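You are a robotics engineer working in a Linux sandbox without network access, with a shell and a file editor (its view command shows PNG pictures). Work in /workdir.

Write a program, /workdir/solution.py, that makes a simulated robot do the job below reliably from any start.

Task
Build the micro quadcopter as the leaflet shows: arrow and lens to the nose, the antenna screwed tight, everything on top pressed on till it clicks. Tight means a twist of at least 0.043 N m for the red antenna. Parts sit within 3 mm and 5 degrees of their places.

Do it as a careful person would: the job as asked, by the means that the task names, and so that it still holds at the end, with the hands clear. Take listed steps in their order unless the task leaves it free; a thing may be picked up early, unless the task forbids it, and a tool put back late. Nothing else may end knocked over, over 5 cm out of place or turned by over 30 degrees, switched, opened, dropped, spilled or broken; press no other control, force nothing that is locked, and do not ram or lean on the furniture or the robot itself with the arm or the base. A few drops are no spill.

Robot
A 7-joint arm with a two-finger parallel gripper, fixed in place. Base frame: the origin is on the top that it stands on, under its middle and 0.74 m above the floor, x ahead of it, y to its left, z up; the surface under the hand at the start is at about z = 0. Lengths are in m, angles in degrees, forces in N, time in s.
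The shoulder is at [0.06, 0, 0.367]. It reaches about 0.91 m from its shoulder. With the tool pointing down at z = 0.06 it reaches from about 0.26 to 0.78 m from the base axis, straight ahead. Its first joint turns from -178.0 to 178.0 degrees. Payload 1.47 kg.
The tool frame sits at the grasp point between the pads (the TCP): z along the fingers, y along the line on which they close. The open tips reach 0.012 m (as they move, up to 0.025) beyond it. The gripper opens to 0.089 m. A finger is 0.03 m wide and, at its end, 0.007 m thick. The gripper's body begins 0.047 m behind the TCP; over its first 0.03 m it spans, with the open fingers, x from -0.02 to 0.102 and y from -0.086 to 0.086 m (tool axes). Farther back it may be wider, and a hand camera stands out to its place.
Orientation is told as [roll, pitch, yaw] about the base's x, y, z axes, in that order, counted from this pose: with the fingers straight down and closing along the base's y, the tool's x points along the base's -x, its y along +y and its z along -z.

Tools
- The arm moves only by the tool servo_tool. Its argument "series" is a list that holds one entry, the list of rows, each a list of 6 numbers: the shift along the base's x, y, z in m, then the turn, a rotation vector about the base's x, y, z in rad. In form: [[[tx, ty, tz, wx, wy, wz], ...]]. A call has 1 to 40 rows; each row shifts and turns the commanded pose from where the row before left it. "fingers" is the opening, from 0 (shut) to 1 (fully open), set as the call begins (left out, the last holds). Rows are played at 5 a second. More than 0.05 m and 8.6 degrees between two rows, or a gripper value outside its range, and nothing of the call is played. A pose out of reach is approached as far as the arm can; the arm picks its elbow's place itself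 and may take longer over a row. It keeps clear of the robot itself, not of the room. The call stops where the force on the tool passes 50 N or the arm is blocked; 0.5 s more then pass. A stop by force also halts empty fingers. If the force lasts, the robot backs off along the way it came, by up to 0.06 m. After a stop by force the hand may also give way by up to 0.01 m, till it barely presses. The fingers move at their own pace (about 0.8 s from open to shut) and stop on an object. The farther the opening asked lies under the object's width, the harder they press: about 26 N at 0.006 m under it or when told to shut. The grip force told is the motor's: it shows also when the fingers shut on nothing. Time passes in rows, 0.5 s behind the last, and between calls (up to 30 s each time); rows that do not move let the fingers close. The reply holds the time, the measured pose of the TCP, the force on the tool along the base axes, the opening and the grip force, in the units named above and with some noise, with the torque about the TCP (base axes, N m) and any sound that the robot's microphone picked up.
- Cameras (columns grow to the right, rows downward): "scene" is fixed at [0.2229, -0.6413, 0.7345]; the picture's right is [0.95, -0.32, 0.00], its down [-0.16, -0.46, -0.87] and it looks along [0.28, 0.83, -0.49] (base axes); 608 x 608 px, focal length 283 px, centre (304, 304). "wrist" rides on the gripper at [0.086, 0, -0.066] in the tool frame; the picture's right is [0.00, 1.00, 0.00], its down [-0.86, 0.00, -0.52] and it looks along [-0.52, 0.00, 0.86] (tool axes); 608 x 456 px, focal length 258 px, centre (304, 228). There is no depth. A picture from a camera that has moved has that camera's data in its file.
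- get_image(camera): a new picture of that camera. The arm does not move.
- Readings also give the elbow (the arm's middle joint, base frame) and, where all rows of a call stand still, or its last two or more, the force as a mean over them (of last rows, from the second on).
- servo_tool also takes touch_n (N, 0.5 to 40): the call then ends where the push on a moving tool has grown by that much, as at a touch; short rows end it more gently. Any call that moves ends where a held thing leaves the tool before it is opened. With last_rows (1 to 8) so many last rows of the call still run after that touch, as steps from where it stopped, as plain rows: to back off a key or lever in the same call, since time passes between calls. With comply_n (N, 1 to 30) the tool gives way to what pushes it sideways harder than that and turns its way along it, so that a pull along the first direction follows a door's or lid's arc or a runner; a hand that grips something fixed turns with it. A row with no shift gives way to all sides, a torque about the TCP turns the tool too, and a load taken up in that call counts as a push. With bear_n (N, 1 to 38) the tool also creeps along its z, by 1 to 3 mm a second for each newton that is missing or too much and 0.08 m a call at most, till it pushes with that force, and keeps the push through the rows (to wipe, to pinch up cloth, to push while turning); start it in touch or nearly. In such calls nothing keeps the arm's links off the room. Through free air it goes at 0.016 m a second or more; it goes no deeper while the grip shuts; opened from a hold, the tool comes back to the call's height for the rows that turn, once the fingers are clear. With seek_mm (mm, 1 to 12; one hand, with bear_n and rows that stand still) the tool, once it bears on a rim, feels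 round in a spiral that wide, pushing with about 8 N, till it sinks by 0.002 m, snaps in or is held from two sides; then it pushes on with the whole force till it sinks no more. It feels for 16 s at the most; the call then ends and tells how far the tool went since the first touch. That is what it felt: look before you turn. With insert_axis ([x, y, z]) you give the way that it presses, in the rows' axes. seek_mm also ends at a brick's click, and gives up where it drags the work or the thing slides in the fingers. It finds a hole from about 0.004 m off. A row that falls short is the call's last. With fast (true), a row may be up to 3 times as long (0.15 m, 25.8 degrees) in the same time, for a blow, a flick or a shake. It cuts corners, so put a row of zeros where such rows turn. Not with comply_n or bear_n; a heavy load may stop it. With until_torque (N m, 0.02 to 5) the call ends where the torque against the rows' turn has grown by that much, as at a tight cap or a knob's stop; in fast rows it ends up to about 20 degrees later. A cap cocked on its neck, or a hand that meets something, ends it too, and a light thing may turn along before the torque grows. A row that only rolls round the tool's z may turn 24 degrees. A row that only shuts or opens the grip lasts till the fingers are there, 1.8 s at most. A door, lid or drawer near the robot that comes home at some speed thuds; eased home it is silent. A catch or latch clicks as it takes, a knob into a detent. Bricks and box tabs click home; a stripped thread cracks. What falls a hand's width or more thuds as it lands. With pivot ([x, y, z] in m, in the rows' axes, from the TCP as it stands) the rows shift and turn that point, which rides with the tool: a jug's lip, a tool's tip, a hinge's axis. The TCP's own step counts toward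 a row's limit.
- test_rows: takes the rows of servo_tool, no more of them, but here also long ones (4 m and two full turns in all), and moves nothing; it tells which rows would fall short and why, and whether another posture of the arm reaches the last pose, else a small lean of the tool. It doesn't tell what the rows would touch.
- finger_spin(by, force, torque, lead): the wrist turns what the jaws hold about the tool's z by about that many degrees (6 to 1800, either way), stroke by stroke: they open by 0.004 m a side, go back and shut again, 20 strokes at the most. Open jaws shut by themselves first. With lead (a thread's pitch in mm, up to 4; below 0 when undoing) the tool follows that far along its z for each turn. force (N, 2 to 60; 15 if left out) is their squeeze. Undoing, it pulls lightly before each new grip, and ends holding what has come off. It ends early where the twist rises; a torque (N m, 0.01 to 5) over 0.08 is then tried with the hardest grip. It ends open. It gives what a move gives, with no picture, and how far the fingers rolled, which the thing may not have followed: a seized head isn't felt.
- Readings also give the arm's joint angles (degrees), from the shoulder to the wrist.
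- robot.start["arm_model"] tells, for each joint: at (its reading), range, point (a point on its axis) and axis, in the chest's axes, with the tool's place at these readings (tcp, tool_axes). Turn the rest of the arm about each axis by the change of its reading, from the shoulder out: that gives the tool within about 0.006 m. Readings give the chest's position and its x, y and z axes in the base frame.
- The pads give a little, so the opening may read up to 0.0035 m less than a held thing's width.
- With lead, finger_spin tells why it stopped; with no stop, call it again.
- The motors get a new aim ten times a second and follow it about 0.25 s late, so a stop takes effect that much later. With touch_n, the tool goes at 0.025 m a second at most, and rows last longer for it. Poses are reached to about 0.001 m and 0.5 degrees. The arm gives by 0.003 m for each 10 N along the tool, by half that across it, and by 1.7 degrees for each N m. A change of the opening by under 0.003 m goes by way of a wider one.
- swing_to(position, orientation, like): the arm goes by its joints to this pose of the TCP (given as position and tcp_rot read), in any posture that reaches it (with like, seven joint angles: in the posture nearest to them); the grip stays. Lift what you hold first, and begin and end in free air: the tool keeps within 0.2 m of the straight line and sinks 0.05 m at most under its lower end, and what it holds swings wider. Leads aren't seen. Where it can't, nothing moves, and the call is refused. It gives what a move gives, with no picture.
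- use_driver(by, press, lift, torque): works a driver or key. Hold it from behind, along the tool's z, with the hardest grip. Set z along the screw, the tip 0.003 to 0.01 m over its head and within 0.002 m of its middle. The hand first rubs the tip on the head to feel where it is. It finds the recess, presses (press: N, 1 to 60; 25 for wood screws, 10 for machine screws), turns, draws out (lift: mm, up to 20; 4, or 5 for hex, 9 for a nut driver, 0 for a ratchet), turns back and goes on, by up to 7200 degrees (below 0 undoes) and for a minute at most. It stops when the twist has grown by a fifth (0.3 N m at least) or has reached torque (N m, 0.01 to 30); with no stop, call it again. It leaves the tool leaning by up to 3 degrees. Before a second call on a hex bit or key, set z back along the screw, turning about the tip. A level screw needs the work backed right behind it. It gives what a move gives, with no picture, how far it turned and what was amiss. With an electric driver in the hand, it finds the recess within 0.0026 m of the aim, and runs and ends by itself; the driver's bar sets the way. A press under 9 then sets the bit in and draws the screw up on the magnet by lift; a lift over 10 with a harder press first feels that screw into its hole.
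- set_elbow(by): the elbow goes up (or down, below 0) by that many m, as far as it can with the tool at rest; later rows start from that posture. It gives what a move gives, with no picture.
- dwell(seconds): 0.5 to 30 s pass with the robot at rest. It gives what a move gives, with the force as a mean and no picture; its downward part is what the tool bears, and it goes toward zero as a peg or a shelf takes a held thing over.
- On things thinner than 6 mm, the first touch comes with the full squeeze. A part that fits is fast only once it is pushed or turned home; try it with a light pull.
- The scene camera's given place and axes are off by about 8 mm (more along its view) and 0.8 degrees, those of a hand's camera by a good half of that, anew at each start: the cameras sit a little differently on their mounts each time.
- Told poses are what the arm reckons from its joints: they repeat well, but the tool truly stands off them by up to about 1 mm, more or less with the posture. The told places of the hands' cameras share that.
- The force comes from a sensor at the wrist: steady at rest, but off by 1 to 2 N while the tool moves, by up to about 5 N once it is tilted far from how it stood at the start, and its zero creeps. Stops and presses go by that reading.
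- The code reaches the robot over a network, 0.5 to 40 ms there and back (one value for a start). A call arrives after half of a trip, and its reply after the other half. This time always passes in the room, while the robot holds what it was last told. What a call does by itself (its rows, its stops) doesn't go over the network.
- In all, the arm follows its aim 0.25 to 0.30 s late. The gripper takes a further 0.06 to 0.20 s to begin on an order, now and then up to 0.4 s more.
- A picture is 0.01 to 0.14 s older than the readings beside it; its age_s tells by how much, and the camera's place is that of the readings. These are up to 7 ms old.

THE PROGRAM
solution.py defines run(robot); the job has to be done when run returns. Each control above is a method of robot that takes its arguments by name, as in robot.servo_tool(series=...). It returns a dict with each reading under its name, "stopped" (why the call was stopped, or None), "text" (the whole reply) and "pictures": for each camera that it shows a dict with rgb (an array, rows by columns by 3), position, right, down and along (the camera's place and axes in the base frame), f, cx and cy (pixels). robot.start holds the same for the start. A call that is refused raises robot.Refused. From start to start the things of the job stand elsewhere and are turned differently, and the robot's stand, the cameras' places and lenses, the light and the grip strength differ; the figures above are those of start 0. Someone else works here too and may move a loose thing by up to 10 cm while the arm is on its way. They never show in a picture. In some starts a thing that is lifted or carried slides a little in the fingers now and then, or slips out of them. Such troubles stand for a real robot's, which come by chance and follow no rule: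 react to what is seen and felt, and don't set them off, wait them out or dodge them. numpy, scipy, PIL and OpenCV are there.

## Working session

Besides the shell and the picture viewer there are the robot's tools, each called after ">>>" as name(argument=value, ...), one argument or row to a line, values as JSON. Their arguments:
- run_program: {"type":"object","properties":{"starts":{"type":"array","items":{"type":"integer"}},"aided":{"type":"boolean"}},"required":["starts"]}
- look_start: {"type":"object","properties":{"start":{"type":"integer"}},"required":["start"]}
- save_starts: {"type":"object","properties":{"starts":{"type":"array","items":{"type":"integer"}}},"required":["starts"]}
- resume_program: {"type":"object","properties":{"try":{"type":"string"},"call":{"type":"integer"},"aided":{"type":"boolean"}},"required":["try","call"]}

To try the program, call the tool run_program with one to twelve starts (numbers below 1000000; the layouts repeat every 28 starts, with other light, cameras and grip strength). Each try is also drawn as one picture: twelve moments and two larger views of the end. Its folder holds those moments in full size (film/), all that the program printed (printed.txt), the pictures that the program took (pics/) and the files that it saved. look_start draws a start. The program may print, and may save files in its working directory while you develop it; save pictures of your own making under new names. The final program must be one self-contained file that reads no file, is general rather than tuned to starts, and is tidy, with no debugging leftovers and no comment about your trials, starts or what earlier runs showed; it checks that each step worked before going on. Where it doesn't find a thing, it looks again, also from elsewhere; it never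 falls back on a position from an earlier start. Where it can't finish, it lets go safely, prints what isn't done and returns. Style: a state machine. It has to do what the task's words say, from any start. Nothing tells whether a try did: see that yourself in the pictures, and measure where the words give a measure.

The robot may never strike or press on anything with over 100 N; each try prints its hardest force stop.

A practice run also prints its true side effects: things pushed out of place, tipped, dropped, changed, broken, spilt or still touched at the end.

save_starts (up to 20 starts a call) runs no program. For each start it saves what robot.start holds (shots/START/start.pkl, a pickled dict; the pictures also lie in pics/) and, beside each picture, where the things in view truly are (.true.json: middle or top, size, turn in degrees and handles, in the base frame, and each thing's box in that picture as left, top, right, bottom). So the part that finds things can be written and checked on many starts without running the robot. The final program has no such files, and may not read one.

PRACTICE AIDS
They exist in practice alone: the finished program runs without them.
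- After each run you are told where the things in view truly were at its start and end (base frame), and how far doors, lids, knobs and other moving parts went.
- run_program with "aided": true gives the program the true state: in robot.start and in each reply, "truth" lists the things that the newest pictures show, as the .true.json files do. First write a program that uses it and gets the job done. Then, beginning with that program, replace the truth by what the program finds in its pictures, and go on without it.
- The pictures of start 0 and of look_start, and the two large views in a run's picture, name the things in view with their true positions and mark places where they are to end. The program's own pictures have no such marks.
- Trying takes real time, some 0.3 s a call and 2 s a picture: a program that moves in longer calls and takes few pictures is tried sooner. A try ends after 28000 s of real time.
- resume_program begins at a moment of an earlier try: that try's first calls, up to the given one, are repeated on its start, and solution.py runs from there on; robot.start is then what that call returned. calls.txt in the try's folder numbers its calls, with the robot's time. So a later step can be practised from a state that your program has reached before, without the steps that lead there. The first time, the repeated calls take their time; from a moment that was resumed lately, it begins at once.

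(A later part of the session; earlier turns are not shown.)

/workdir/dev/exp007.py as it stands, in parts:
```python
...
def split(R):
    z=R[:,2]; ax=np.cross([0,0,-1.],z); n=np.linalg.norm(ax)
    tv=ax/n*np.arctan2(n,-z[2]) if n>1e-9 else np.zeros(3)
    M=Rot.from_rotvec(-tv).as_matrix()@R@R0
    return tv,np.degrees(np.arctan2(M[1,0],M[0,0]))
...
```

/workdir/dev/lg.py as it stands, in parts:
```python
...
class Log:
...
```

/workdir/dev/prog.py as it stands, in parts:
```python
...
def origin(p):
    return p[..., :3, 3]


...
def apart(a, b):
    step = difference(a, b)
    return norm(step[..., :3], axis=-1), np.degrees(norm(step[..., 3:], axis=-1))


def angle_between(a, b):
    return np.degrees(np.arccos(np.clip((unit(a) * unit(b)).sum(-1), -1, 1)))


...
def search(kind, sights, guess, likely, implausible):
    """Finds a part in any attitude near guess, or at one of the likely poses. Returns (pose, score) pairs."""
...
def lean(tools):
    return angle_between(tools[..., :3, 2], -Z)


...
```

View /workdir/tmp/m.png

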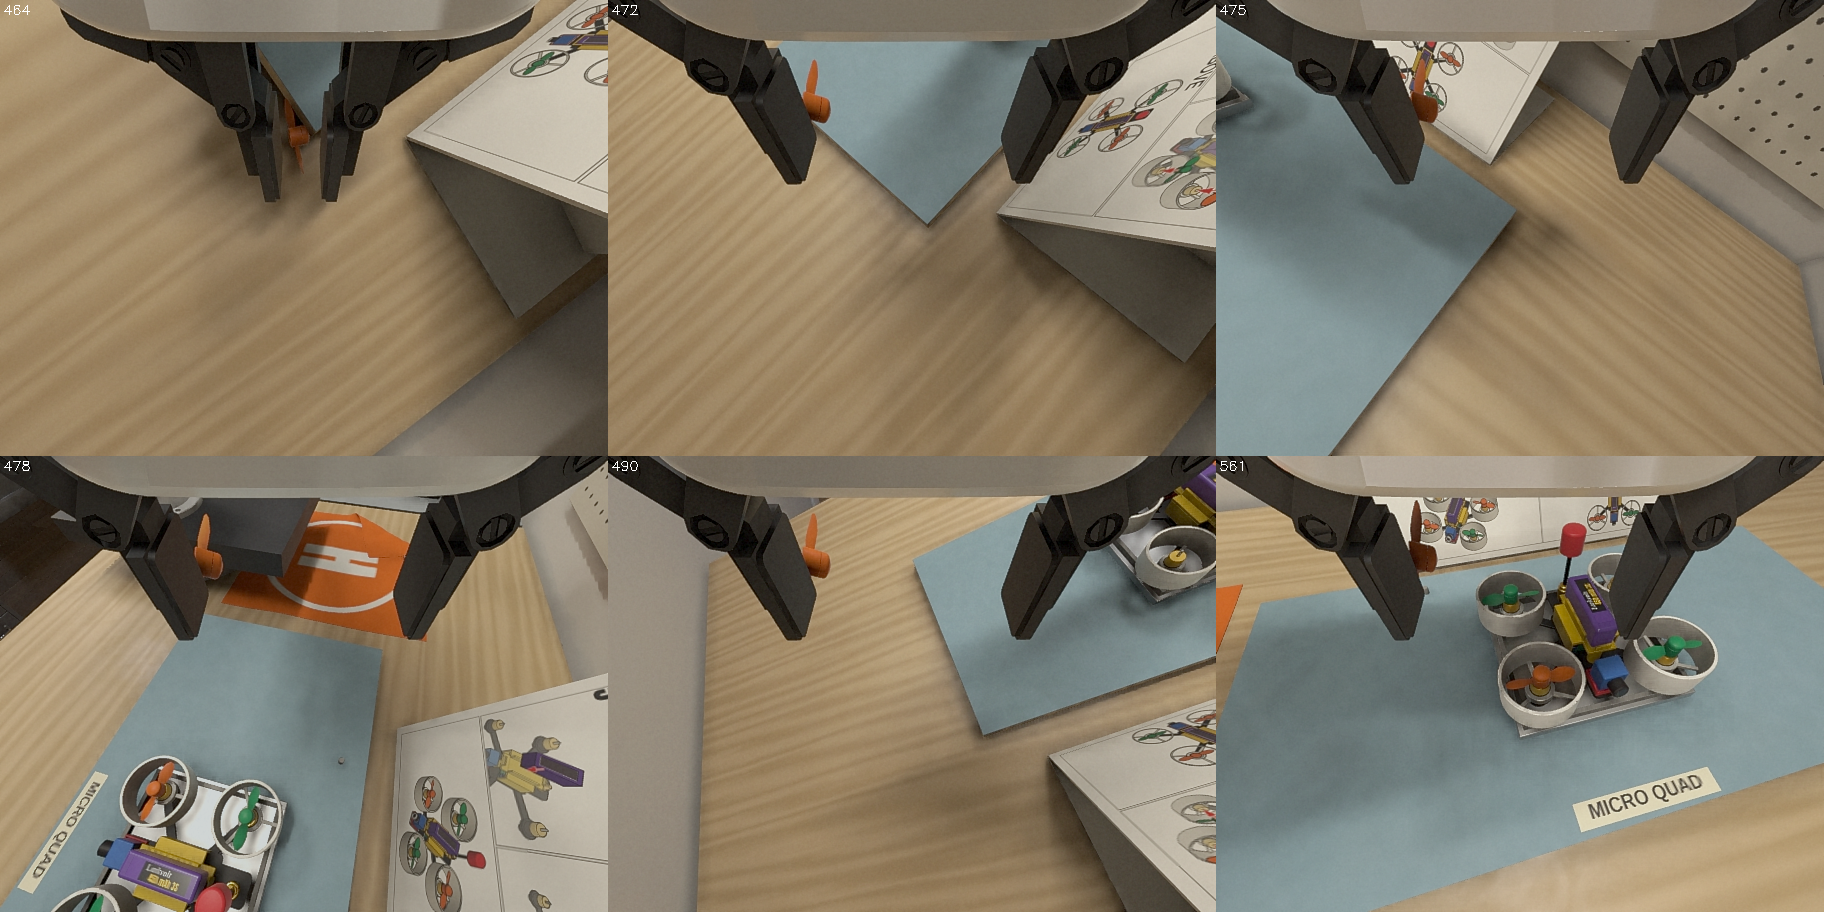

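```bash
cd /workdir && export OMP_NUM_THREADS=1 OPENBLAS_NUM_THREADS=1 && cat tmp/m5.py; cat src/b_models.py; ls runs | cut -c1-3 | sort -u | tr '\n' ' '
```

```text
import sys,os; sys.path.insert(0,'/workdir/dev')
from lg import *
kinds={s.kind.name:s.kind for s in leaflet_steps()}
rows=[]
for d in sorted(sum([glob.glob(f'/workdir/runs/{p}_start*') for p in sys.argv[1:]],[])):
    name=os.path.basename(d); L=Log(name); tr=open(d+'/trace.txt').read().split('\n== ')
    blocks=[b for b in tr if b.split(' ')[0] in [s.name.lower() for s in State] or b.startswith('== ')]
    assert len(blocks)==len(L.states),(len(blocks),len(L.states))
    for k,(e,b) in enumerate(zip(L.states,blocks)):
        if e[1]!='grip' or 'grip_for' not in b or 'None' in b.split('grip_for')[1][:14] or 'been moved' in b or k+1>=len(L.states): continue
        s=L.states[k+1][3]; plan=s['plan']; nm,ps,*_=e[3]['room']['loose'][e[3]['item']]; kind=kinds[nm]
        found=None
        for j,p in enumerate([*kind.pinches,*kind.nips]):
            dd=abs(p.tools-plan['held']).max((1,2))
            if dd.min()<1e-6: found=j,dd.argmin(),p; break
        if not found: continue
        j,i,p=found
        n=len(p.tools); per=len(np.unique(p.costs.round(6)))
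        out='missed' if 'missed' in b else 'slip0' if 'slipped' in b else 'hold?' if 'as it should' in b else 'slip1' if 'slipped' in blocks[k+1] else 'ok'
        tips=plan['held']@shift(fingertip(plan['width'])*Z)
        rows.append((nm.split()[-1],j,round(float(p.costs[i]-p.costs.min()),2),round(float(angle_between(ps[:3,2],Z))),round(float(lean(plan['held']))),round(float(lean(ps@plan['tool']))),apart(plan['tool'],plan['held'])[1]>1,plan['direct'],out,name,e[2]))
pickle.dump(rows,open('tmp/grips.pkl','wb'))
from collections import Counter,defaultdict
G=defaultdict(Counter)
for r in rows: G[r[0],r[1]][r[8]]+=1
for k in sorted(G): print(k,dict(G[k]))
print('kind pinch extra tilt slant lean askew direct')
for r in sorted(rows):
    if r[0]=='propeller' and r[1]>1 or r[8] in('missed','slip0','hold?'): print(*r)


# ------------------------------------------------------------------------------------------ models
# A part's origin is the middle of its underside. The frame's nose is at -y, its tail at +y.

MOTORS = grid([-50, 50], [-42, 42])
BLADE_PITCH = 23


def jig_shape():
    """The rim of the frame's nest, and the pin on the board."""
    rim = mirrored(box(63.5, 68, -65, 65, 0, 8)) + mirrored(box(-68, 68, 60.5, 65, 0, 8), Y)
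    return painted('black', *rim, cylinder(4, -8, 0, (-123, 112)))


def frame_shape():
    under, deck = 8.6, 11.1
    solids = painted('black', plate(17.9, 30.4, 5, under, deck), plate(11.9, 58, 4, under, deck))
    for motor in MOTORS:
        root = np.sign(motor) * (8, 12.2)
        side = unit(motor - root)[::-1] * (3.7, -3.7)
        arm = prism([root + side, root - side, motor - side, motor + side], under, deck)
        pad, leg = cylinder(10.3, under, deck, motor), cylinder(6.7, 0, 17.4, motor)
        bell, shaft = cylinder(6.7, 17.4, 25.3, motor), cylinder(1.2, 25.3, 32.2, motor, 6)
        pin = cylinder(.8, deck, 20.6, np.sign(motor) * 12.75, 6)
        solids += painted('black', arm, pad, leg) + painted('yellow', bell) + painted('white', shaft, pin)
    cradle = mirrored(box(9.9, 11.1, -10.2, 10.2, deck, 15.8)) + mirrored(box(-11.1, 11.1, 9, 10.2, deck, 15.8), Y)
    posts = mirrored(cylinder(2, deck, 24, (0, 24.5), 8), Y)
    stud = cylinder(3, 17.5, 22.1, (0, 47), 12), cylinder(3.9, deck, 17.5, (0, 47), 12)
    return (solids + painted('red', *[wall - 46.4 * Y for wall in cradle]) + painted('white', *posts)
            + painted('yellow', *stud))


def controller_shape():
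    grommets = [cylinder(3, 0, 7.3, at, 12) for at in grid([-12.8, 12.8], [-12.8, 12.8])]
    chip, plugs = box(-7.9, 7.9, -7.9, 7.9, 5, 13.6), mirrored(box(11.6, 15.8, -3.8, 3.8, 5, 7.9))
    arrow = prism([(-6.5, 5.3), (6.5, 5.3), (0, -7.5)], 13.6, 13.8)
    return (painted('circuit', plate(16.3, 16.3, 3, 3, 5)) + painted('blue', *grommets) + painted('black', chip)
            + painted('white', arrow, *plugs))


def camera_shape():
    lens = cylinder(5.4, -18.2, -8.3, (0, 12.3))[:, [0, 2, 1]]
    return painted('blue', bevelled(9.3, 8.3, 19.2, .7)) + painted('black', lens)


def cover_shape():
    roof = box(-19.2, 19.2, -20.5, 20.5, 17.8, 19.5), box(-10.9, 10.9, -31.4, 31.4, 17.8, 19.5)
    skirts, rails = mirrored(box(17.8, 19.2, -19.8, 19.8, 4.1, 17.8)), mirrored(box(9.2, 10.9, -20, 20, 19.5, 25.2))
    legs = mirrored(cylinder(4.4, 0, 17.8, (0, 24.6), 12), Y)
    stops = mirrored(box(-5.7, 5.7, 29.8, 31.4, 19.5, 23.2), Y)
    return painted('yellow', *roof, *skirts, *rails, *legs, *stops)


def battery_shape():
    return painted('purple', bevelled(8.3, 28.6, 19.2, 1.3)) + painted('label', box(-5.4, 5.4, -13, 22.8, 19.2, 19.3))


def antenna_shape():
    head, stem = lathe([(7.8, 41.1), (8.7, 42), (8.7, 58.3), (7.8, 59.2)]), cylinder(1.6, 11, 41.1, sides=8)
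    nut = cylinder(5, 0, 8.5, sides=12), cylinder(3.6, 8.5, 11, sides=12)
    return painted('red', head) + painted('black', stem) + painted('yellow', *nut)


def duct_shape():
    wall, collar = tube(26.8, 29, 0, 21.8, 24), tube(7.8, 10.6, 0, 5.8, 12)
    spokes = transform(turn(Z, [0, 120, 240]), box(-1.3, 1.3, 10.1, 27.3, 0, 2.4))
    return painted('shaded', *wall, *collar, *spokes)


def propeller_shape(colour, sense):
    hub, bore = lathe([(5.7, 0), (5.7, 11.2), (3.9, 12.5)]), cylinder(1.8, -.1, 0, sides=8)
    blade = transform(turn(X, sense * BLADE_PITCH), prism(circle(1, 16) * (9.6, 4.8), -.3, .3)) + (15, 0, 3.6)
    return painted(colour, hub, blade, blade * (-1, -1, 1)) + painted('black', bore)
003 004 005 006 007 008 009 010 011 012 013 014 015 016 017 018 019 020 021 022 023 024 025 026 027 028 029 030 031 032 033 034 035 036 037 038 039 040 041 042 043 044 045 046 047 048 049 050 
```

```bash
cd /workdir && cat src/g_room.py src/e_arm.py
```

```text
# -------------------------------------------------------------------------------------------- room

BOARD_HALF, BOARD_TOP = np.array([.29, .14]), .018
NEST_HALF, NEST_TOP = np.array([.072, .069]), .026
LEAFLET_HALF, LEAFLET_HEIGHT = np.array([.21, .0965]), .265
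ROBOT_BOXES = [((-.3, -.139, .066), (.146, .222, .104)), ((-.3, -.12, 0), (.11, .18, .1)),
               ((-.03, -.09, 0), (.15, .09, .45))]
CELL = .002
PLANE = grid(np.arange(-260, 260) * CELL, np.arange(-200, 130) * CELL, [0]).reshape(520, -1, 3)
STRIP = PLANE[90:-90, 165:225]


def find_board(views):
    """The frame's rough pose, from the blue board that it stands on. Its tail is put away from the robot."""
    cell, cells = .006, np.arange(-150, 151)
    floor = grid(cells * cell, cells * cell, [BOARD_TOP]).reshape(len(cells), -1, 3)
    evidence = np.zeros(floor.shape[:2], np.float32)
    for view in views:
        rgb = cv2.GaussianBlur(view.rgb, (0, 0), 1)
        blueness = (rgb[..., 1:].mean(2) - rgb[..., 0]) / (rgb.mean(2) + 20)
        ahead = transform(inverse(view.camera), floor)[..., 2] > .05
        evidence += ahead * view.sample(view.project(floor), ramp(blueness, .04, .1) - ramp(-blueness, .12, .2) / 2)
    best, found = -np.inf, None
    for heading in turn(Z, np.arange(0, 180, 3)):
        local = abs(floor[90:-90, 90:-90] @ heading[:3, :3])[..., :2]
        beyond = (local - BOARD_HALF).max(-1)
        stencil = np.where(beyond < 0, 1. * (local.max(-1) > .06), -1. * (beyond < .03))
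        response = cv2.filter2D(evidence, -1, stencil, borderType=cv2.BORDER_CONSTANT)
        if response.max() > best:
            best, found = response.max(), shift(floor.reshape(-1, 3)[response.argmax()]) @ heading
    facing = found[:3, 1] @ origin(found) > 0
    return found @ shift((NEST_TOP - BOARD_TOP) * Z) @ turn(Z, 0 if facing else 180)


class Room:
    """The jig, the leaflet, the build as far as it has come, and the parts that lie about."""

    def __init__(self, frame):
        self.frame = self.jig = frame
        self.leaflet = frame @ shift((0, .27, -NEST_TOP))
        self.frame_shape = Shape(frame_shape())
        self.jig_shape = Shape(jig_shape())
        self.board_shape = Shape(painted('board', prism(grid([-1, 1], [-1, 1]) * BOARD_HALF, 0, BOARD_TOP) / MM))
        self.built, self.loose, self.dismissed = [], [], []

    def ground(self, points, widen=0.):
        """Distance from the table, the board and the floor of the nest."""
        local = transform(inverse(self.jig), points)
        slabs = [box_distance(local, (*(-half - widen), -1), (*(half + widen), top - NEST_TOP))
                 for half, top in ((BOARD_HALF, BOARD_TOP), (NEST_HALF, NEST_TOP))]
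        return np.minimum.reduce([points[..., 2], *slabs])

    def ground_height(self, points):
        local = abs(transform(inverse(self.jig), points))[..., :2]
        return np.select([(local < NEST_HALF).all(-1), (local < BOARD_HALF).all(-1)], [NEST_TOP, BOARD_TOP], 0)

    def backdrop(self, points):
        """Distance from the leaflet and the wall behind it."""
        x, y, z = np.moveaxis(abs(transform(inverse(self.leaflet), points)), -1, 0)
        slope = .94 * (y - LEAFLET_HALF[1] * (1 - z / LEAFLET_HEIGHT))
        leaflet = np.maximum(np.maximum(x - LEAFLET_HALF[0], z - LEAFLET_HEIGHT), slope) - .004
        return np.minimum(leaflet, .32 - transform(inverse(self.jig), points)[..., 1])

    def furniture(self, points):
        """Distance from the backdrop and the robot's own stand."""
        return np.minimum.reduce([self.backdrop(points), *[box_distance(points, *box) for box in ROBOT_BOXES]])

    def clearance(self, points):
        return np.minimum(self.ground(points, 1.5 * MM), self.furniture(points))

    def bodies(self, but=None):
        """The frame and the parts, seated or loose, as (shape, pose)."""
        parts = [(item.kind.shape, item.pose) for item in self.built + self.loose if item is not but]
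        return [(self.frame_shape, self.frame), *parts]

    def screens(self, point, but=None):
        """The bodies that may hide what lies at this point."""
        near = [(shape, at) for shape, at in self.bodies(but) if norm(origin(at) - point) < .12]
        return near if self.ground_height(point) else near + [(self.board_shape, self.jig @ shift(-NEST_TOP * Z))]

    def build(self):
        """The frame and the seated parts, as (shape, pose)."""
        return self.bodies()[:1 + len(self.built)]

    def move_frame(self, frame):
        for item in self.built:
            item.pose = frame @ inverse(self.frame) @ item.pose
        self.frame = frame

    def strays(self):
        """The loose parts that lie on the build, or in a ring."""
        return [item for item in self.loose
                if self.on_build(item.centre) or any(ring.encircles(item) for ring in self.loose)]

    def hindrance(self, blocked):
        """The nearest part that can be taken away from beside this one, or None.

        Of the seated parts only an empty duct comes off without disturbing the rest.
        """
        movable = [item for item in self.loose if item is not blocked]
        if blocked in self.strays():
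            movable += [ring for ring in self.built if ring.kind.rim and not any(map(ring.encircles, self.built))]
        tree = KDTree(blocked.cloud)
        gaps = {item: tree.query(item.cloud)[0].min() + .02 * item.trouble for item in movable}
        return min((item for item in gaps if gaps[item] < .05), key=gaps.get, default=None)

    def obstacles(self, but=None):
        """Points on everything small. A row: place, and the gap to keep from it."""
        gaps = [MM, MM] + [MM if item in self.built else 2 * MM if item.near else 6 * MM
                           for item in self.built + self.loose if item is not but]
        return np.vstack([np.c_[transform(at, shape.cloud), np.full(len(shape.cloud), gap)]
                          for (shape, at), gap in zip([(self.jig_shape, self.jig)] + self.bodies(but), gaps)])

    def perch(self, turned=0):
        """A pose of the tool high over the frame, its camera's side turned from pointing away from the robot."""
        centre = origin(self.frame)
        return shift([*centre[:2], .34]) @ turn(Z, azimuth(centre) + 180 + turned) @ FINGERS_DOWN

    def in_sight(self, eye, point):
        return self.furniture(np.linspace(eye, point, 30)[:-1]).min() > -.004

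    def find_frame(self, view):
        """Fits the frame near where it is thought to be; returns how well it matched."""
        self.frame, score = locate(self.frame_shape, Sight(view), self.frame, FLAT)
        self.jig = self.frame
        return score

    def fit_frame(self, near, wide):
        """Fits the frame, either way round, and the camera's mount. Returns the mount and the worst near match."""
        sights = [Sight(view) for view in near + wide if view.shows(origin(self.frame)[None])[0]]
        self.jig, mount = calibrate(self.frame_shape, sights, self.frame)
        for view in near + wide:
            view.mount = mount
        fits = [(frame, min(agreement(self.frame_shape, [Sight(view)], frame[None], True)[0] for view in near))
                for frame in self.jig @ turn(Z, [0, 180])]
        self.frame, score = best_fit(fits)
        return mount, score

    def follow_frame(self, views):
        """Moves the frame to where the pictures show it, if it has shifted. Returns whether they show it."""
        shape, sights = self.frame_shape, [Sight(view, self.build()[1:]) for view in views]
        offsets = np.linspace(-.024, .024, 7)
        poses = shift(grid(offsets, offsets, [0]))[:, None] @ self.frame @ turn(Z, np.arange(-20, 21, 10))
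        poses = refine(shape, sights, poses.reshape(-1, 4, 4), (8, 6, 4, 3, 2), LEVEL)
        poses = distinct(poses, agreement(shape, sights, poses), 4, 3)
        frame, score = best_fit(polish(shape, sights, p) for p in poses)
        unmoved = agreement(shape, sights, self.frame[None], True)[0]
        if score > max(unmoved + .08, MATCH - .1):
            self.move_frame(frame)
            return True
        return unmoved > MATCH / 2

    def find_leaflet(self, views):
        """Fits the leaflet's face by the paper along its foot and its sides."""
        def border(inset):
            x, up = LEAFLET_HALF[0] - inset, np.linspace(.05, .6, 20)
            face = np.vstack([grid(np.linspace(-x, x, 60), [inset / LEAFLET_HEIGHT]), grid([-x, x], up)])
            return np.c_[face[:, 0], LEAFLET_HALF[1] * (face[:, 1] - 1), LEAFLET_HEIGHT * face[:, 1]]

        papers = [likeness(view.rgb, COLOURS.index('white')) for view in views]
        self.leaflet = self.jig @ shift((0, .27, -NEST_TOP))
        for size, inset in ((.012, .01), (.003, .005)):
            trials = size * grid(np.arange(-12, 13), np.arange(-4, 5), [0])
            poses = (self.leaflet @ shift(trials)[:, None] @ turn(Z, np.arange(-4, 5) * size * 200)).reshape(-1, 4, 4)
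            score = 0
            for view, paper in zip(views, papers):
                inner, outer = (view.project(transform(poses, border(side * inset))) for side in (1, -1))
                shown = view.sample(inner, view.free) * view.sample(outer, view.free)
                score += (shown * (view.sample(inner, paper) - view.sample(outer, paper))).sum(1)
            self.leaflet = poses[score.argmax()]

    def blobs(self, kind, view):
        """Yields the points of a plane over the ground, with how far each is amid a patch of the kind's colour."""
        patch = kind.shape.patch(kind.colour)
        size = np.clip(.75 * np.sqrt(patch[:, :2].var(0).sum()), .006, .016) / CELL
        floor = transform(self.jig, PLANE)
        floor[..., 2] = self.ground_height(floor)
        for height in {.01, max(.01, patch[:, 2].mean().round(2))}:
            pixels = view.project(floor + height * Z)
            colour = likeness(view.sample(pixels), COLOURS.index(kind.colour)) ** 2 * view.sample(pixels, view.free)
            _, labels, boxes, _ = cv2.connectedComponentsWithStats(np.uint8(colour > .3))
            broad = (boxes[:, 2:4].max(1) * CELL > 2.6 * kind.shape.radius + .01)[labels] & (labels > 0)
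            colour *= np.where(cv2.dilate(np.uint8(broad), np.ones((7, 7))), .15, 1)
            amid, around = (cv2.GaussianBlur(colour, (0, 0), blur) for blur in (size, 2.5 * size))
            yield floor + height * Z, amid - around

    def rings(self, kind, view):
        """Yields the points of planes, with how far each is the centre of a bright rim like the kind's.

        The planes are those of a rim over the table, over the board, and leaning on each edge of the board.
        """
        off_rim = norm(grid(*[np.arange(-20, 21) * CELL] * 2), axis=1).reshape(41, 41) - kind.rim
        sharp, soft = (np.exp(-.5 * (off_rim / width) ** 2) for width in (.002, .007))
        ridges = ramp(cv2.morphologyEx(view.rgb.mean(2), cv2.MORPH_TOPHAT, np.ones((7, 7))), 4, 25)
        ridges = cv2.GaussianBlur(ridges * likeness(view.rgb, COLOURS.index(kind.colour)) * view.free, (0, 0), .8)
        board = self.jig @ shift((BOARD_TOP - NEST_TOP) * Z)
        slopes = [(board @ turn(Z, 90 * side) @ shift(-BOARD_HALF[1 - side % 2] * Y) @ turn(X, 27), STRIP)
                  for side in range(4)]
        for base, plane in [(board @ shift(-BOARD_TOP * Z), PLANE), (board, PLANE), *slopes]:
            points = transform(base, plane + kind.shape.corners[:, 2].max() * Z)
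            flat = view.sample(view.project(points), ridges)
            yield points, 3 * (cv2.filter2D(flat, -1, sharp / sharp.sum() - soft / soft.sum()) - .1)

    def spots(self, kind, views):
        """Places where a picture may show a part of this kind, the likeliest first."""
        found = []
        for view in views:
            for points, strength in chain(self.rings(kind, view) if kind.rim else (), self.blobs(kind, view)):
                strength *= np.where(self.on_build(points), .3, 1)
                strength *= ramp(view.camera[2, 3] / norm(points - origin(view.camera), axis=-1), .45, .7)
                peaks = (strength >= cv2.dilate(strength, np.ones((11, 11)))) & (strength > .015)
                found += [spot for spot in zip(strength[peaks], points[peaks])
                          if self.in_sight(origin(view.camera), spot[1])]
        return [point for _, point in sorted(found, key=lambda spot: -spot[0])]

    def on_build(self, points):
        return (abs((points - origin(self.frame)) @ self.frame[:3, :2]) < (.085, .08)).all(-1)

    def implausible(self, shape, poses):
        """A penalty for poses that sink into the ground or float above it; on the build a part may lie higher."""
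        gap = self.ground(transform(poses, shape.cloud[::3])).min(-1)
        off = np.where(self.on_build(origin(poses @ shift(shape.middle))), -gap, abs(gap))
        return .15 * ramp(off, .001, .005) + .3 * ramp(-gap, .006, .02)

    def unfounded(self, shape, at):
        """A penalty for a pose over the build that is a seated part's, sinks into the build or rests on nothing."""
        cloud, centre = transform(at, shape.cloud), origin(at @ shift(shape.middle))
        if not self.on_build(centre):
            return 0
        if any(item.kind.shape is shape and norm(item.centre - centre) < .008 for item in self.built):
            return 1
        solid = [(self.jig_shape, self.jig)] + self.build()
        gaps = np.min([self.ground(cloud)] + [body.distance(transform(inverse(p), cloud)) for body, p in solid], 0)
        return .25 * max(ramp(gaps.min(), .002, .005), ramp((gaps < -MM).mean(), .02, .06))

    def laid_flat(self, kind, rough):
        """The pose in which the part would lie flat on the ground, if rough is near one."""
        ups = np.array(kind.rests) @ rough[:3, :3].T
        up, centre = ups[ups[:, 2].argmax()], origin(rough @ shift(kind.shape.middle))
        flat = shift(centre) @ align(up, Z) @ shift(-centre) @ rough
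        points = transform(flat, kind.shape.corners)
        gap = (points[:, 2] - self.ground_height(points)).min()
        return shift(-gap * Z) @ flat if angle_between(up, Z) < 13 and abs(gap) < .006 else None

    def settle(self, kind, sights, fit):
        """Lays a fitted part flat unless that matches the pictures clearly worse."""
        flat = self.laid_flat(kind, fit[0])
        if flat is not None:
            flat, score = polish(kind.shape, sights, flat, FLAT)
            if score > fit[1] - .04:
                return flat, score
        return fit

    def sights(self, views, point, but=None):
        """The views that show this point, the nearest first."""
        views = [v for v in views if v.shows(point[None])[0] and self.in_sight(origin(v.camera), point)]
        return [Sight(v, self.screens(point, but)) for v in sorted(views, key=lambda v: norm(origin(v.camera) - point))]

    def lying_at(self, kind, point):
        """The poses in which a part may lie flat on the ground under point."""
        spins = turn(Z, np.arange(0, 360 / kind.symmetry, 30))
        poses = np.concatenate([spins @ align(rest, Z) for rest in kind.rests]) @ shift(-kind.shape.middle)
        heights = self.ground_height(point) - transform(poses, kind.shape.corners)[..., 2].min(1)
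        return shift(point * (1, 1, 0) + np.outer(heights, Z)) @ poses

    def identify(self, kind, sights, point, earlier=()):
        """How a part of this kind may lie near point, perhaps as it did earlier: (pose, score), the best first."""
        if not sights:
            return [(shift(point), 0)]
        likely = np.array([*self.lying_at(kind, point), *earlier])
        fits = search(kind, sights, point, likely, partial(self.implausible, kind.shape))
        top = max(score for _, score in fits)
        fits = [self.settle(kind, sights, fit) if fit[1] > max(top - .15, .2) else fit for fit in fits]
        fits = read_label(kind.shape, sights, [(p, score - self.unfounded(kind.shape, p)) for p, score in fits])
        fits.sort(key=lambda fit: -fit[1])
        penalty = .35 * blending(kind.shape, kind.colour, sights, fits[0][0])
        return [(fitted, score - penalty) for fitted, score in fits]

    def doubt(self, item):
        """A penalty for a part seen from afar: in an odd attitude, in the furniture, or where there was none."""
        upright = (np.array(item.kind.rests) @ item.pose[:3, :3].T)[:, 2].max()
        mistakes = sum(other.kind is item.kind and norm(other.centre - item.centre) < .03 for other in self.dismissed)
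        return .15 * ((upright < .75) + mistakes) + (self.furniture(item.centre[None])[0] < -.004)

    def discover(self, kind, count, views):
        """Adds parts of this kind that the views show to the loose ones, until count are known."""
        apart_by = max(kind.shape.radius * .9, .02)
        known = [item.centre for item in self.loose if item.kind is kind]
        missing, found = count - len(known), []
        known += [item.centre for item in self.built if item.kind is kind]
        tried, limit = list(known), len(known) + len(self.dismissed) + 2 * count + 6
        for point in self.spots(kind, views) if missing > 0 else []:
            sights = self.sights(views, point)[:2]
            if not sights or any(norm((point - other)[:2]) < apart_by for other in tried):
                continue
            item = Item(kind, *self.identify(kind, sights, point)[0], near=False)
            item.score -= self.doubt(item)
            tried.append(point)
            if item.score > MATCH - .1 and all(norm(item.centre - other) > apart_by / 2 for other in known):
                found.append(item)
                known.append(item.centre)
                tried.append(item.centre)
            if sum(item.score > MATCH + .1 for item in found) >= missing or len(tried) > limit + len(found):
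                break
        self.loose += sorted(found, key=lambda item: -item.score)[:max(missing, 0)]

    def dismiss(self, item):
        self.loose.remove(item)
        self.dismissed.append(item)

    def refresh(self, views, target):
        """Measures the parts around target anew, and drops those that are gone."""
        for item in [i for i in self.loose if i is not target and norm(i.centre - target.centre) < .12]:
            sights = self.sights(views, item.centre, item)
            if len(sights) < 2:
                continue
            fit = self.settle(item.kind, sights, polish(item.kind.shape, sights, item.pose, reaches=(4, 2.5, 1.5)))
            if fit[1] < MATCH + .15:
                fit = self.identify(item.kind, sights, item.centre, [item.pose])[0]
            if fit[1] > MATCH - .1:
                (item.pose, item.score), item.near = fit, True
            else:
                self.loose.remove(item)

    def confirm(self, item, view, earlier):
        """Whether the part is where it was measured, as far as a last picture shows. That adds to the measurement."""
        shape, hiding = item.kind.shape, self.screens(item.centre, but=item)
        sights = [Sight(v, hiding) for v in (view, *earlier)]
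        if sights[0].seen(transform(inverse(view.camera), item.cloud)[None], True).mean() < .4:
            return True
        fitted, score = polish(shape, sights[:1], item.pose, (.001, .001, .0005, .01, .01, .03))
        if score < MATCH - .1 or apart(fitted @ shift(shape.middle), item.pose @ shift(shape.middle))[0] > .003:
            return False
        item.pose = self.settle(item.kind, sights, polish(shape, sights, item.pose))[0]
        return True

    def on_seat(self, item, views, clicked):
        """Whether the pictures show the part at its pose, which is its seat. A click makes up for a poor sight."""
        sights = [Sight(view, hiding=self.bodies(but=item)) for view in views]
        fitted, score = polish(item.kind.shape, sights, item.pose, (.0005, .0005, .003, .02, .02, .05), (4, 3, 2, 1.5))
        off, turned = apart(fitted, item.pose)
        return score > MATCH - .15 * clicked and off < (.004 if clicked else .002) and turned < 5 + 3 * clicked


# --------------------------------------------------------------------------------------------- arm

def tool_pose(reading):
    rotation = Rotation.from_euler('xyz', reading['tcp_rot'], degrees=True)
    return pose(rotation.as_matrix(), reading['position']) @ FINGERS_DOWN


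def camera_pose(picture):
    rotation = Rotation.from_matrix(np.transpose([picture['right'], picture['down'], picture['along']]))
    return pose(rotation.as_matrix(), picture['position'])


class Kinematics:
    """The arm's geometry, for many postures at once."""
    # The joint ranges that keep off the stops, and off the stretched elbow and wrist: at rest, and in passing.
    EASY = np.array([[-165, 165], [-100, 105], [-60, 60], [31, 170], [-130, 130], [7, 165], [-160, 160]])
    PASSING = np.array([[-170, 170], [-105, 110], [-60, 60], [28, 174], [-140, 140], [3, 170], [-172, 172]])

    def __init__(self, start):
        model, chest = start['arm_model'], pose(np.transpose(start['chest axes']), start['chest position'])
        self.joints, self.tool = np.array(model['at']), tool_pose(start)
        self.points, self.axes = transform(chest, model['point']), unit(model['axis'] @ chest[:3, :3].T)

    def forward(self, joints):
        """The tool's pose, and a point on each joint's axis with that axis."""
        moved, points, axes = pose(position=np.zeros((len(joints), 3))), [], []
        for point, axis, angles in zip(self.points, self.axes, (joints - self.joints).T):
            points.append(transform(moved, point[None])[:, 0])
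            axes.append(moved[:, :3, :3] @ axis)
            moved = moved @ shift(point) @ turn(axis, angles) @ shift(-point)
        return moved @ self.tool, np.stack(points, 1), np.stack(axes, 1)

    def solve(self, tools, limits=EASY):
        """Joint angles for each tool pose, with the elbow up, and whether they reach it within the limits."""
        wrists = origin(tools) - .2 * tools[:, :3, 2] - self.points[0]
        joints = np.tile([0., 10, 0, 100, 0, 70, 0], (len(tools), 1))
        joints[:, 0] = np.degrees(np.arctan2(wrists[:, 1], wrists[:, 0]))
        twist = inverse(self.forward(joints)[0]) @ tools
        joints[:, 6] = np.degrees(np.arctan2(twist[:, 1, 0] - twist[:, 0, 1], twist[:, 0, 0] + twist[:, 1, 1]))
        for _ in range(16):
            reached, points, axes = self.forward(joints)
            error = difference(reached, tools) * (1, 1, 1, .3, .3, .3)
            jacobian = np.concatenate([np.cross(axes, origin(reached)[:, None] - points), .3 * axes], -1)
            damped = np.swapaxes(jacobian, 1, 2) @ jacobian + 1e-4 * np.eye(6)
            step = np.degrees(jacobian @ np.linalg.solve(damped, error[..., None]))[..., 0]
            joints += step / np.maximum(abs(step).max(1, keepdims=True) / 25, 1)
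        joints[:, 6] = (joints[:, 6] + 180) % 360 - 180
        inside = ((joints > limits[:, 0]) & (joints < limits[:, 1])).all(1)
        return joints, inside & (norm(error, axis=1) < MM)


class Arm:
    """The robot's controls in terms of poses."""

    def __init__(self, robot):
        self.robot, self.reading, self.kinematics = robot, robot.start, Kinematics(robot.start)
        self.mount = self.told_mount = inverse(self.tool) @ camera_pose(robot.start['pictures']['wrist'])
        self.gains = 1
        self.aim = self.tool    # where the rows so far have led: the measured pose without its scatter
        self.snaps = 0          # how many catches were heard taking hold
        self.pops = []          # where the tool was each time that one was heard letting go

    @property
    def tool(self):
        return tool_pose(self.reading)

    @property
    def opening(self):
        return float(np.clip(self.reading['grip_width'], 0, FULL_OPENING))

    @property
    def force(self):
        return np.array(self.reading['force'])

    @property
    def contortion(self):
        """By how many degrees a joint has drifted from the posture that the plans reckon with."""
        return abs(self.reading['joint angles'] - self.kinematics.solve(self.tool[None])[0][0]).max()

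    def listen(self, reply):
        sounds = str(reply.get('heard'))
        self.snaps += sounds.count('snap')
        self.pops += [origin(self.tool)] * sounds.count('pop')
        return reply

    def look(self):
        picture = self.listen(self.robot.get_image(camera='wrist'))['pictures']['wrist']
        tool = pose((camera_pose(picture) @ inverse(self.told_mount))[:3, :3], origin(self.tool))
        return View(picture, tool, self.opening, self.mount, self.gains)

    def balance_white(self, frame):
        """Sets the gains that give the board around the frame its usual colour."""
        self.gains = 1
        view = self.look()
        points = transform(frame, grid(np.linspace(-.25, .25, 40), np.linspace(-.11, .11, 20), [-.008]))
        rgb = view.sample(view.project(points))[view.shows(points)] + 1
        self.gains = np.array([.85, 1, 1]) / np.median(rgb / rgb[:, 1:2], axis=0)

    @staticmethod
    def rows(poses, stride=.04):
        """The rows that lead through these poses."""
        steps = difference(poses[:-1], poses[1:])
        counts = np.maximum(norm(steps[:, :3], axis=1) / stride, np.degrees(norm(steps[:, 3:], axis=1)) / 8)
        counts = counts.astype(int) + 1
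        return np.repeat(steps / counts[:, None], counts, axis=0)

    def objection(self, poses):
        """What the robot itself has against a way that begins at the tool and leads through these poses."""
        rows = difference(np.array([self.aim, *poses[:-1]]), np.array(poses))
        return self.robot.test_rows(series=[rows.tolist()]).get('would fall short')

    def play(self, rows, **options):
        """Returns why the rows were stopped, or None."""
        for first in range(0, len(rows), 40):
            self.reading = self.robot.servo_tool(series=[rows[first:first + 40].tolist()], **options)
            if self.listen(self.reading)['stopped']:
                self.aim = self.tool
                return self.reading['stopped']
        return None

    def follow(self, poses, stride=.04, **options):
        """Moves freely through the poses. Returns why that was stopped, or None."""
        stopped = self.play(self.rows(np.array([self.aim, *poses]), stride), **options)
        if not stopped:
            off, turned = apart(poses[-1], self.tool)
            drift = difference(poses[-1], self.tool) * (.3 if off < .003 and turned < 2 else 1)
            self.aim = advance(poses[-1], drift)
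        return stopped

    def urge(self, offset):
        """Shifts the aim by one short step, against something that may hold the tool back."""
        self.aim = shift(offset) @ self.aim
        self.play(np.r_[offset, 0, 0, 0][None])

    def set_opening(self, opening):
        self.play(np.zeros((1, 6)), fingers=float(np.clip(opening / FULL_OPENING, 0, 1)))

    def raise_elbow(self):
        with suppress(self.robot.Refused):
            self.reading = self.listen(self.robot.set_elbow(by=.3))
            self.aim = self.tool

    def swing(self, tool):
        joints = self.kinematics.solve(tool[None])[0][0]
        angles = Rotation.from_matrix((tool @ FINGERS_DOWN)[:3, :3]).as_euler('xyz', degrees=True)
        self.reading = self.listen(self.robot.swing_to(position=origin(tool).tolist(), orientation=angles.tolist(),
                                                       like=joints.tolist()))
        self.aim = self.tool

    def spin(self, degrees, **options):
        """Returns why the turning was stopped, or None."""
        self.reading = self.listen(self.robot.finger_spin(by=degrees, **options))
        self.aim = self.tool
        return self.reading['stopped']
```

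```bash
cd /workdir && export OMP_NUM_THREADS=1 OPENBLAS_NUM_THREADS=1 && cat > tmp/m8.py <<'E'
import sys,os; sys.path.insert(0,'/workdir/dev')
from lg import *
rows=[]
for d in sorted(sum([glob.glob(f'/workdir/runs/{p}_start*') for p in sys.argv[1:]],[])):
    name=os.path.basename(d)
    try: L=Log(name)
    except Exception as e: continue
    tr=open(d+'/trace.txt').read().split('\n== ')
    blocks=[b for b in tr if b.split(' ')[0] in [s.name.lower() for s in State] or b.startswith('== ')]
    if len(blocks)!=len(L.states): print('skip',name); continue
    for k,(e,b) in enumerate(zip(L.states,blocks)):
        if e[1]!='grip' or 'grip_for' not in b or 'None' in b.split('grip_for')[1][:14] or 'been moved' in b or k+1>=len(L.states): continue
        s=L.states[k+1][3]; plan=s['plan']; nm,ps,*_=e[3]['room']['loose'][e[3]['item']]
        if 'propeller' not in nm or plan is None: continue
        held=plan.get('held',plan['tool'])
        ax=held[:3,1]; w=plan['width']
        m=re.search(r'w=([\d.]+) open',b); w=float(m.group(1))
        az=np.degrees(np.arctan2(abs(ax[1]),abs(ax[0])))
        typ='nip1' if w<2 else 'nip9' if w<10 else 'tips' if w>40 else 'ends' if abs(ax[2])>.9 else 'hub%d'%round(az)
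        out='missed' if 'missed' in b else 'slip0' if 'slipped' in b else 'hold?' if 'as it should' in b else 'slip1' if 'slipped' in blocks[k+1] else 'ok'
        cl=re.search(r'\{.fingers.: 0.0\}.*?F=\[([^\]]*)\] w=([\d.]+)',b)
        rows.append((typ,round(float(angle_between(ps[:3,2],Z))),round(float(lean(held))),round(float(lean(ps@plan['tool']))),bool(apart(plan['tool'],held)[1]>1),plan['direct'],out,name,e[2],cl.groups() if cl else None,np.round(origin(ps),3)))
from collections import Counter,defaultdict
G=defaultdict(Counter)
for r in rows: G[r[0],r[4]][r[6]]+=1
for k in sorted(G): print(k,dict(G[k]))
print('type tilt slant lean askew direct')
for r in sorted(rows,key=lambda r:r[:9]):
    if r[0]!='hub90' or r[4] or r[6] in('missed','hold?'): print(*r)
E
python tmp/m8.py 03? 04? 05?
```

```text
skip 032_start84
('ends', False) {'ok': 1}
('hub0', False) {'ok': 12, 'slip0': 2, 'missed': 3, 'slip1': 1}
('hub30', False) {'ok': 1}
('hub60', False) {'ok': 27, 'missed': 4, 'slip1': 1}
('hub90', False) {'ok': 173, 'missed': 6, 'slip1': 4}
('nip1', True) {'slip0': 1}
('tips', False) {'ok': 4}
('tips', True) {'missed': 1}
type tilt slant lean askew direct
ends 91 90 4 False False ok 031_start83 524 ('-0.5, -0.2, -0.3', '0.0131') [0.42 0.09 0.01]
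hub0 0 10 10 False True ok 035_start89 396 ('0.4, 0.4, -0.1', '0.0122') [0.73 0.24 0.  ]
hub0 0 10 10 False True ok 036_start98 380 ('-0.3, -0.4, 0.2', '0.0119') [0.42 0.2  0.02]
hub0 0 10 10 False True ok 050_start117 404 ('-0.1, 0.3, -0.1', '0.012') [0.73 0.24 0.  ]
hub0 0 20 20 False True ok 035_start91 487 ('1.3, -0.7, 0.6', '0.0119') [0.76 0.36 0.02]
hub0 0 20 20 False True slip0 050_start119 327 ('0.1, -0.6, 3.0', '0.0107') [0.76 0.36 0.02]
hub0 0 30 30 False False ok 047_start105 427 ('-0.3, 0.6, -0.2', '0.012') [0.79 0.35 0.  ]
hub0 0 30 30 False True missed 042_start105 449 ('-0.8, 0.4, -0.9', '0.0') [0.79 0.35 0.  ]
hub0 0 30 30 False True ok 031_start77 388 ('-0.3, 0.5, 0.3', '0.012') [0.79 0.35 0.  ]
hub0 0 30 30 False True slip0 042_start105 427 ('0.0, 0.4, 0.1', '0.0115') [0.79 0.35 0.  ]
hub0 0 40 40 False True missed 042_start105 493 ('-0.7, 0.4, -0.3', '0.0') [0.8  0.37 0.  ]
hub0 0 40 40 False True missed 042_start105 593 ('-0.4, 0.1, -0.4', '0.0') [0.81 0.37 0.  ]
hub0 89 90 5 False False ok 042_start104 409 ('0.3, -0.1, 0.6', '0.012') [0.67 0.23 0.01]
hub0 89 90 5 False False ok 042_start116 570 ('-0.5, -0.3, 1.0', '0.012') [0.39 0.38 0.02]
hub0 89 90 7 False False ok 031_start94 461 ('-0.1, 0.1, 0.0', '0.012') [0.59 0.12 0.01]
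hub0 90 90 0 False False ok 050_start111 430 ('0.2, 0.0, 0.1', '0.0115') [0.48 0.1  0.01]
hub0 90 90 7 False False ok 035_start96 372 ('0.0, 0.0, 0.2', '0.0122') [0.58 0.09 0.01]
hub0 90 90 7 False False slip1 050_start122 591 ('0.1, 0.2, -0.8', '0.012') [0.59 0.12 0.01]
hub0 92 90 6 False False ok 031_start76 426 ('0.3, 0.1, 0.1', '0.012') [0.66 0.23 0.01]
hub30 0 40 40 False True ok 035_start90 422 ('0.7, 0.4, 0.8', '0.0122') [0.83 0.3  0.  ]
hub60 0 0 0 False True missed 031_start83 393 None [0.42 0.19 0.02]
hub60 0 0 0 False True missed 031_start83 467 None [0.42 0.19 0.02]
hub60 0 0 0 False True missed 042_start116 555 ('-2.3, 1.8, 8.8', '0.0') [0.39 0.38 0.02]
hub60 0 0 0 False True ok 031_start83 481 ('0.1, -0.3, -0.1', '0.012') [0.42 0.19 0.02]
hub60 0 0 0 False True ok 031_start88 469 ('0.7, 0.4, 0.4', '0.0119') [0.39 0.39 0.02]
hub60 0 10 10 False True missed 035_start85 395 ('-0.6, -0.1, 5.8', '0.0') [0.64 0.12 0.  ]
hub60 0 10 10 False True ok 031_start88 552 ('0.9, 0.3, 0.7', '0.0119') [0.59 0.22 0.02]
hub60 0 10 10 False True ok 031_start94 372 ('0.3, 0.4, 0.0', '0.012') [0.56 0.26 0.02]
hub60 0 10 10 False True ok 035_start90 368 ('0.2, 0.1, 0.1', '0.0118') [0.46 0.37 0.02]
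hub60 0 10 10 False True ok 035_start91 462 ('0.7, -0.7, 0.2', '0.0119') [0.52 0.07 0.  ]
hub60 0 10 10 False True ok 049_start116 513 ('-0.1, 0.4, 0.6', '0.012') [0.39 0.38 0.02]
hub60 0 10 10 False True ok 050_start111 403 ('0.4, -0.3, 0.2', '0.0118') [0.68 0.26 0.  ]
hub60 0 10 10 False True ok 050_start113 340 ('0.3, -0.3, 0.4', '0.0121') [0.63 0.12 0.  ]
hub60 0 10 10 False True ok 050_start119 403 ('0.1, -0.4, 0.4', '0.012') [0.52 0.07 0.  ]
hub60 0 10 10 False True ok 050_start122 479 ('0.1, 0.0, -0.9', '0.012') [0.56 0.26 0.02]
hub60 0 10 10 False True slip1 031_start83 407 ('-0.6, 0.1, -0.6', '0.012') [0.68 0.26 0.  ]
hub60 0 20 20 False True ok 031_start76 392 ('0.0, -0.1, 0.2', '0.012') [0.73 0.36 0.  ]
hub60 0 20 20 False True ok 035_start95 311 ('-0.1, -0.4, -0.8', '0.012') [0.8  0.24 0.02]
hub60 0 20 20 False True ok 035_start95 342 ('-0.1, -0.2, -0.8', '0.012') [0.76 0.35 0.02]
hub60 0 20 20 False True ok 037_start95 310 ('-0.2, -0.1, 0.2', '0.012') [0.8  0.24 0.02]
hub60 0 20 20 False True ok 042_start104 382 ('0.4, 0.1, 0.7', '0.012') [0.73 0.36 0.  ]
hub60 0 20 20 False True ok 050_start123 319 ('-0.1, 0.2, 0.1', '0.0118') [0.8  0.24 0.02]
hub60 0 20 20 False True ok 050_start123 351 ('-0.1, 0.3, 0.2', '0.0118') [0.76 0.35 0.02]
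hub60 0 30 30 False True ok 050_start118 356 ('-0.3, -0.2, 0.7', '0.0116') [0.46 0.37 0.02]
hub60 0 40 40 False True ok 035_start86 402 ('-0.2, -0.1, 0.1', '0.012') [0.13 0.23 0.02]
hub60 0 40 40 False True ok 035_start91 410 ('1.5, -0.2, 0.4', '0.0115') [0.8  0.26 0.  ]
hub60 0 40 40 False True ok 035_start99 362 ('0.3, 1.0, 0.1', '0.012') [0.82 0.32 0.  ]
hub60 0 40 40 False True ok 037_start95 351 ('-0.4, -0.1, -0.9', '0.012') [0.76 0.35 0.02]
hub60 0 40 40 False True ok 050_start119 348 ('0.2, -0.7, 0.2', '0.012') [0.8  0.26 0.  ]
hub60 0 50 50 False False ok 048_start90 422 ('0.2, 0.3, 0.0', '0.0122') [0.83 0.3  0.  ]
hub60 0 50 50 False False ok 050_start118 411 ('0.6, -0.5, 0.4', '0.012') [0.83 0.3  0.  ]
hub60 1 30 29 False True ok 050_start114 383 ('-0.2, -0.3, -0.6', '0.012') [0.13 0.23 0.02]
hub90 0 0 0 False True missed 031_start76 481 ('-0.1, 0.1, 0.3', '0.0') [0.6  0.23 0.02]
hub90 0 0 0 False True missed 050_start123 408 ('-0.2, 0.4, 0.0', '0.0') [0.41 0.14 0.02]
hub90 0 10 10 False True missed 031_start88 445 None [0.39 0.39 0.02]
hub90 0 10 10 False True missed 042_start116 513 None [0.39 0.38 0.02]
hub90 0 10 10 False True missed 042_start116 527 None [0.39 0.38 0.02]
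hub90 0 10 10 False True missed 042_start116 541 None [0.39 0.38 0.02]
nip1 90 107 42 True False slip0 050_start119 460 ('7.3, -0.4, -0.6', '0.0021') [0.78 0.36 0.01]
tips 0 0 0 False False ok 042_start102 34 ('-0.1, -0.4, 0.6', '0.0488') [0.29 0.28 0.02]
tips 66 40 26 True False missed 050_start119 443 ('0.6, -1.5, 3.2', '0.0137') [0.78 0.36 0.01]
tips 90 90 0 False False ok 031_start83 546 ('-0.5, -0.3, -0.4', '0.0477') [0.56 0.21 0.02]
tips 90 90 0 False False ok 042_start101 473 ('-0.2, 0.0, 0.2', '0.0472') [0.57 0.22 0.02]
tips 180 140 40 False False ok 042_start101 451 ('0.2, 0.2, 0.8', '0.049') [0.58 0.22 0.03]
```

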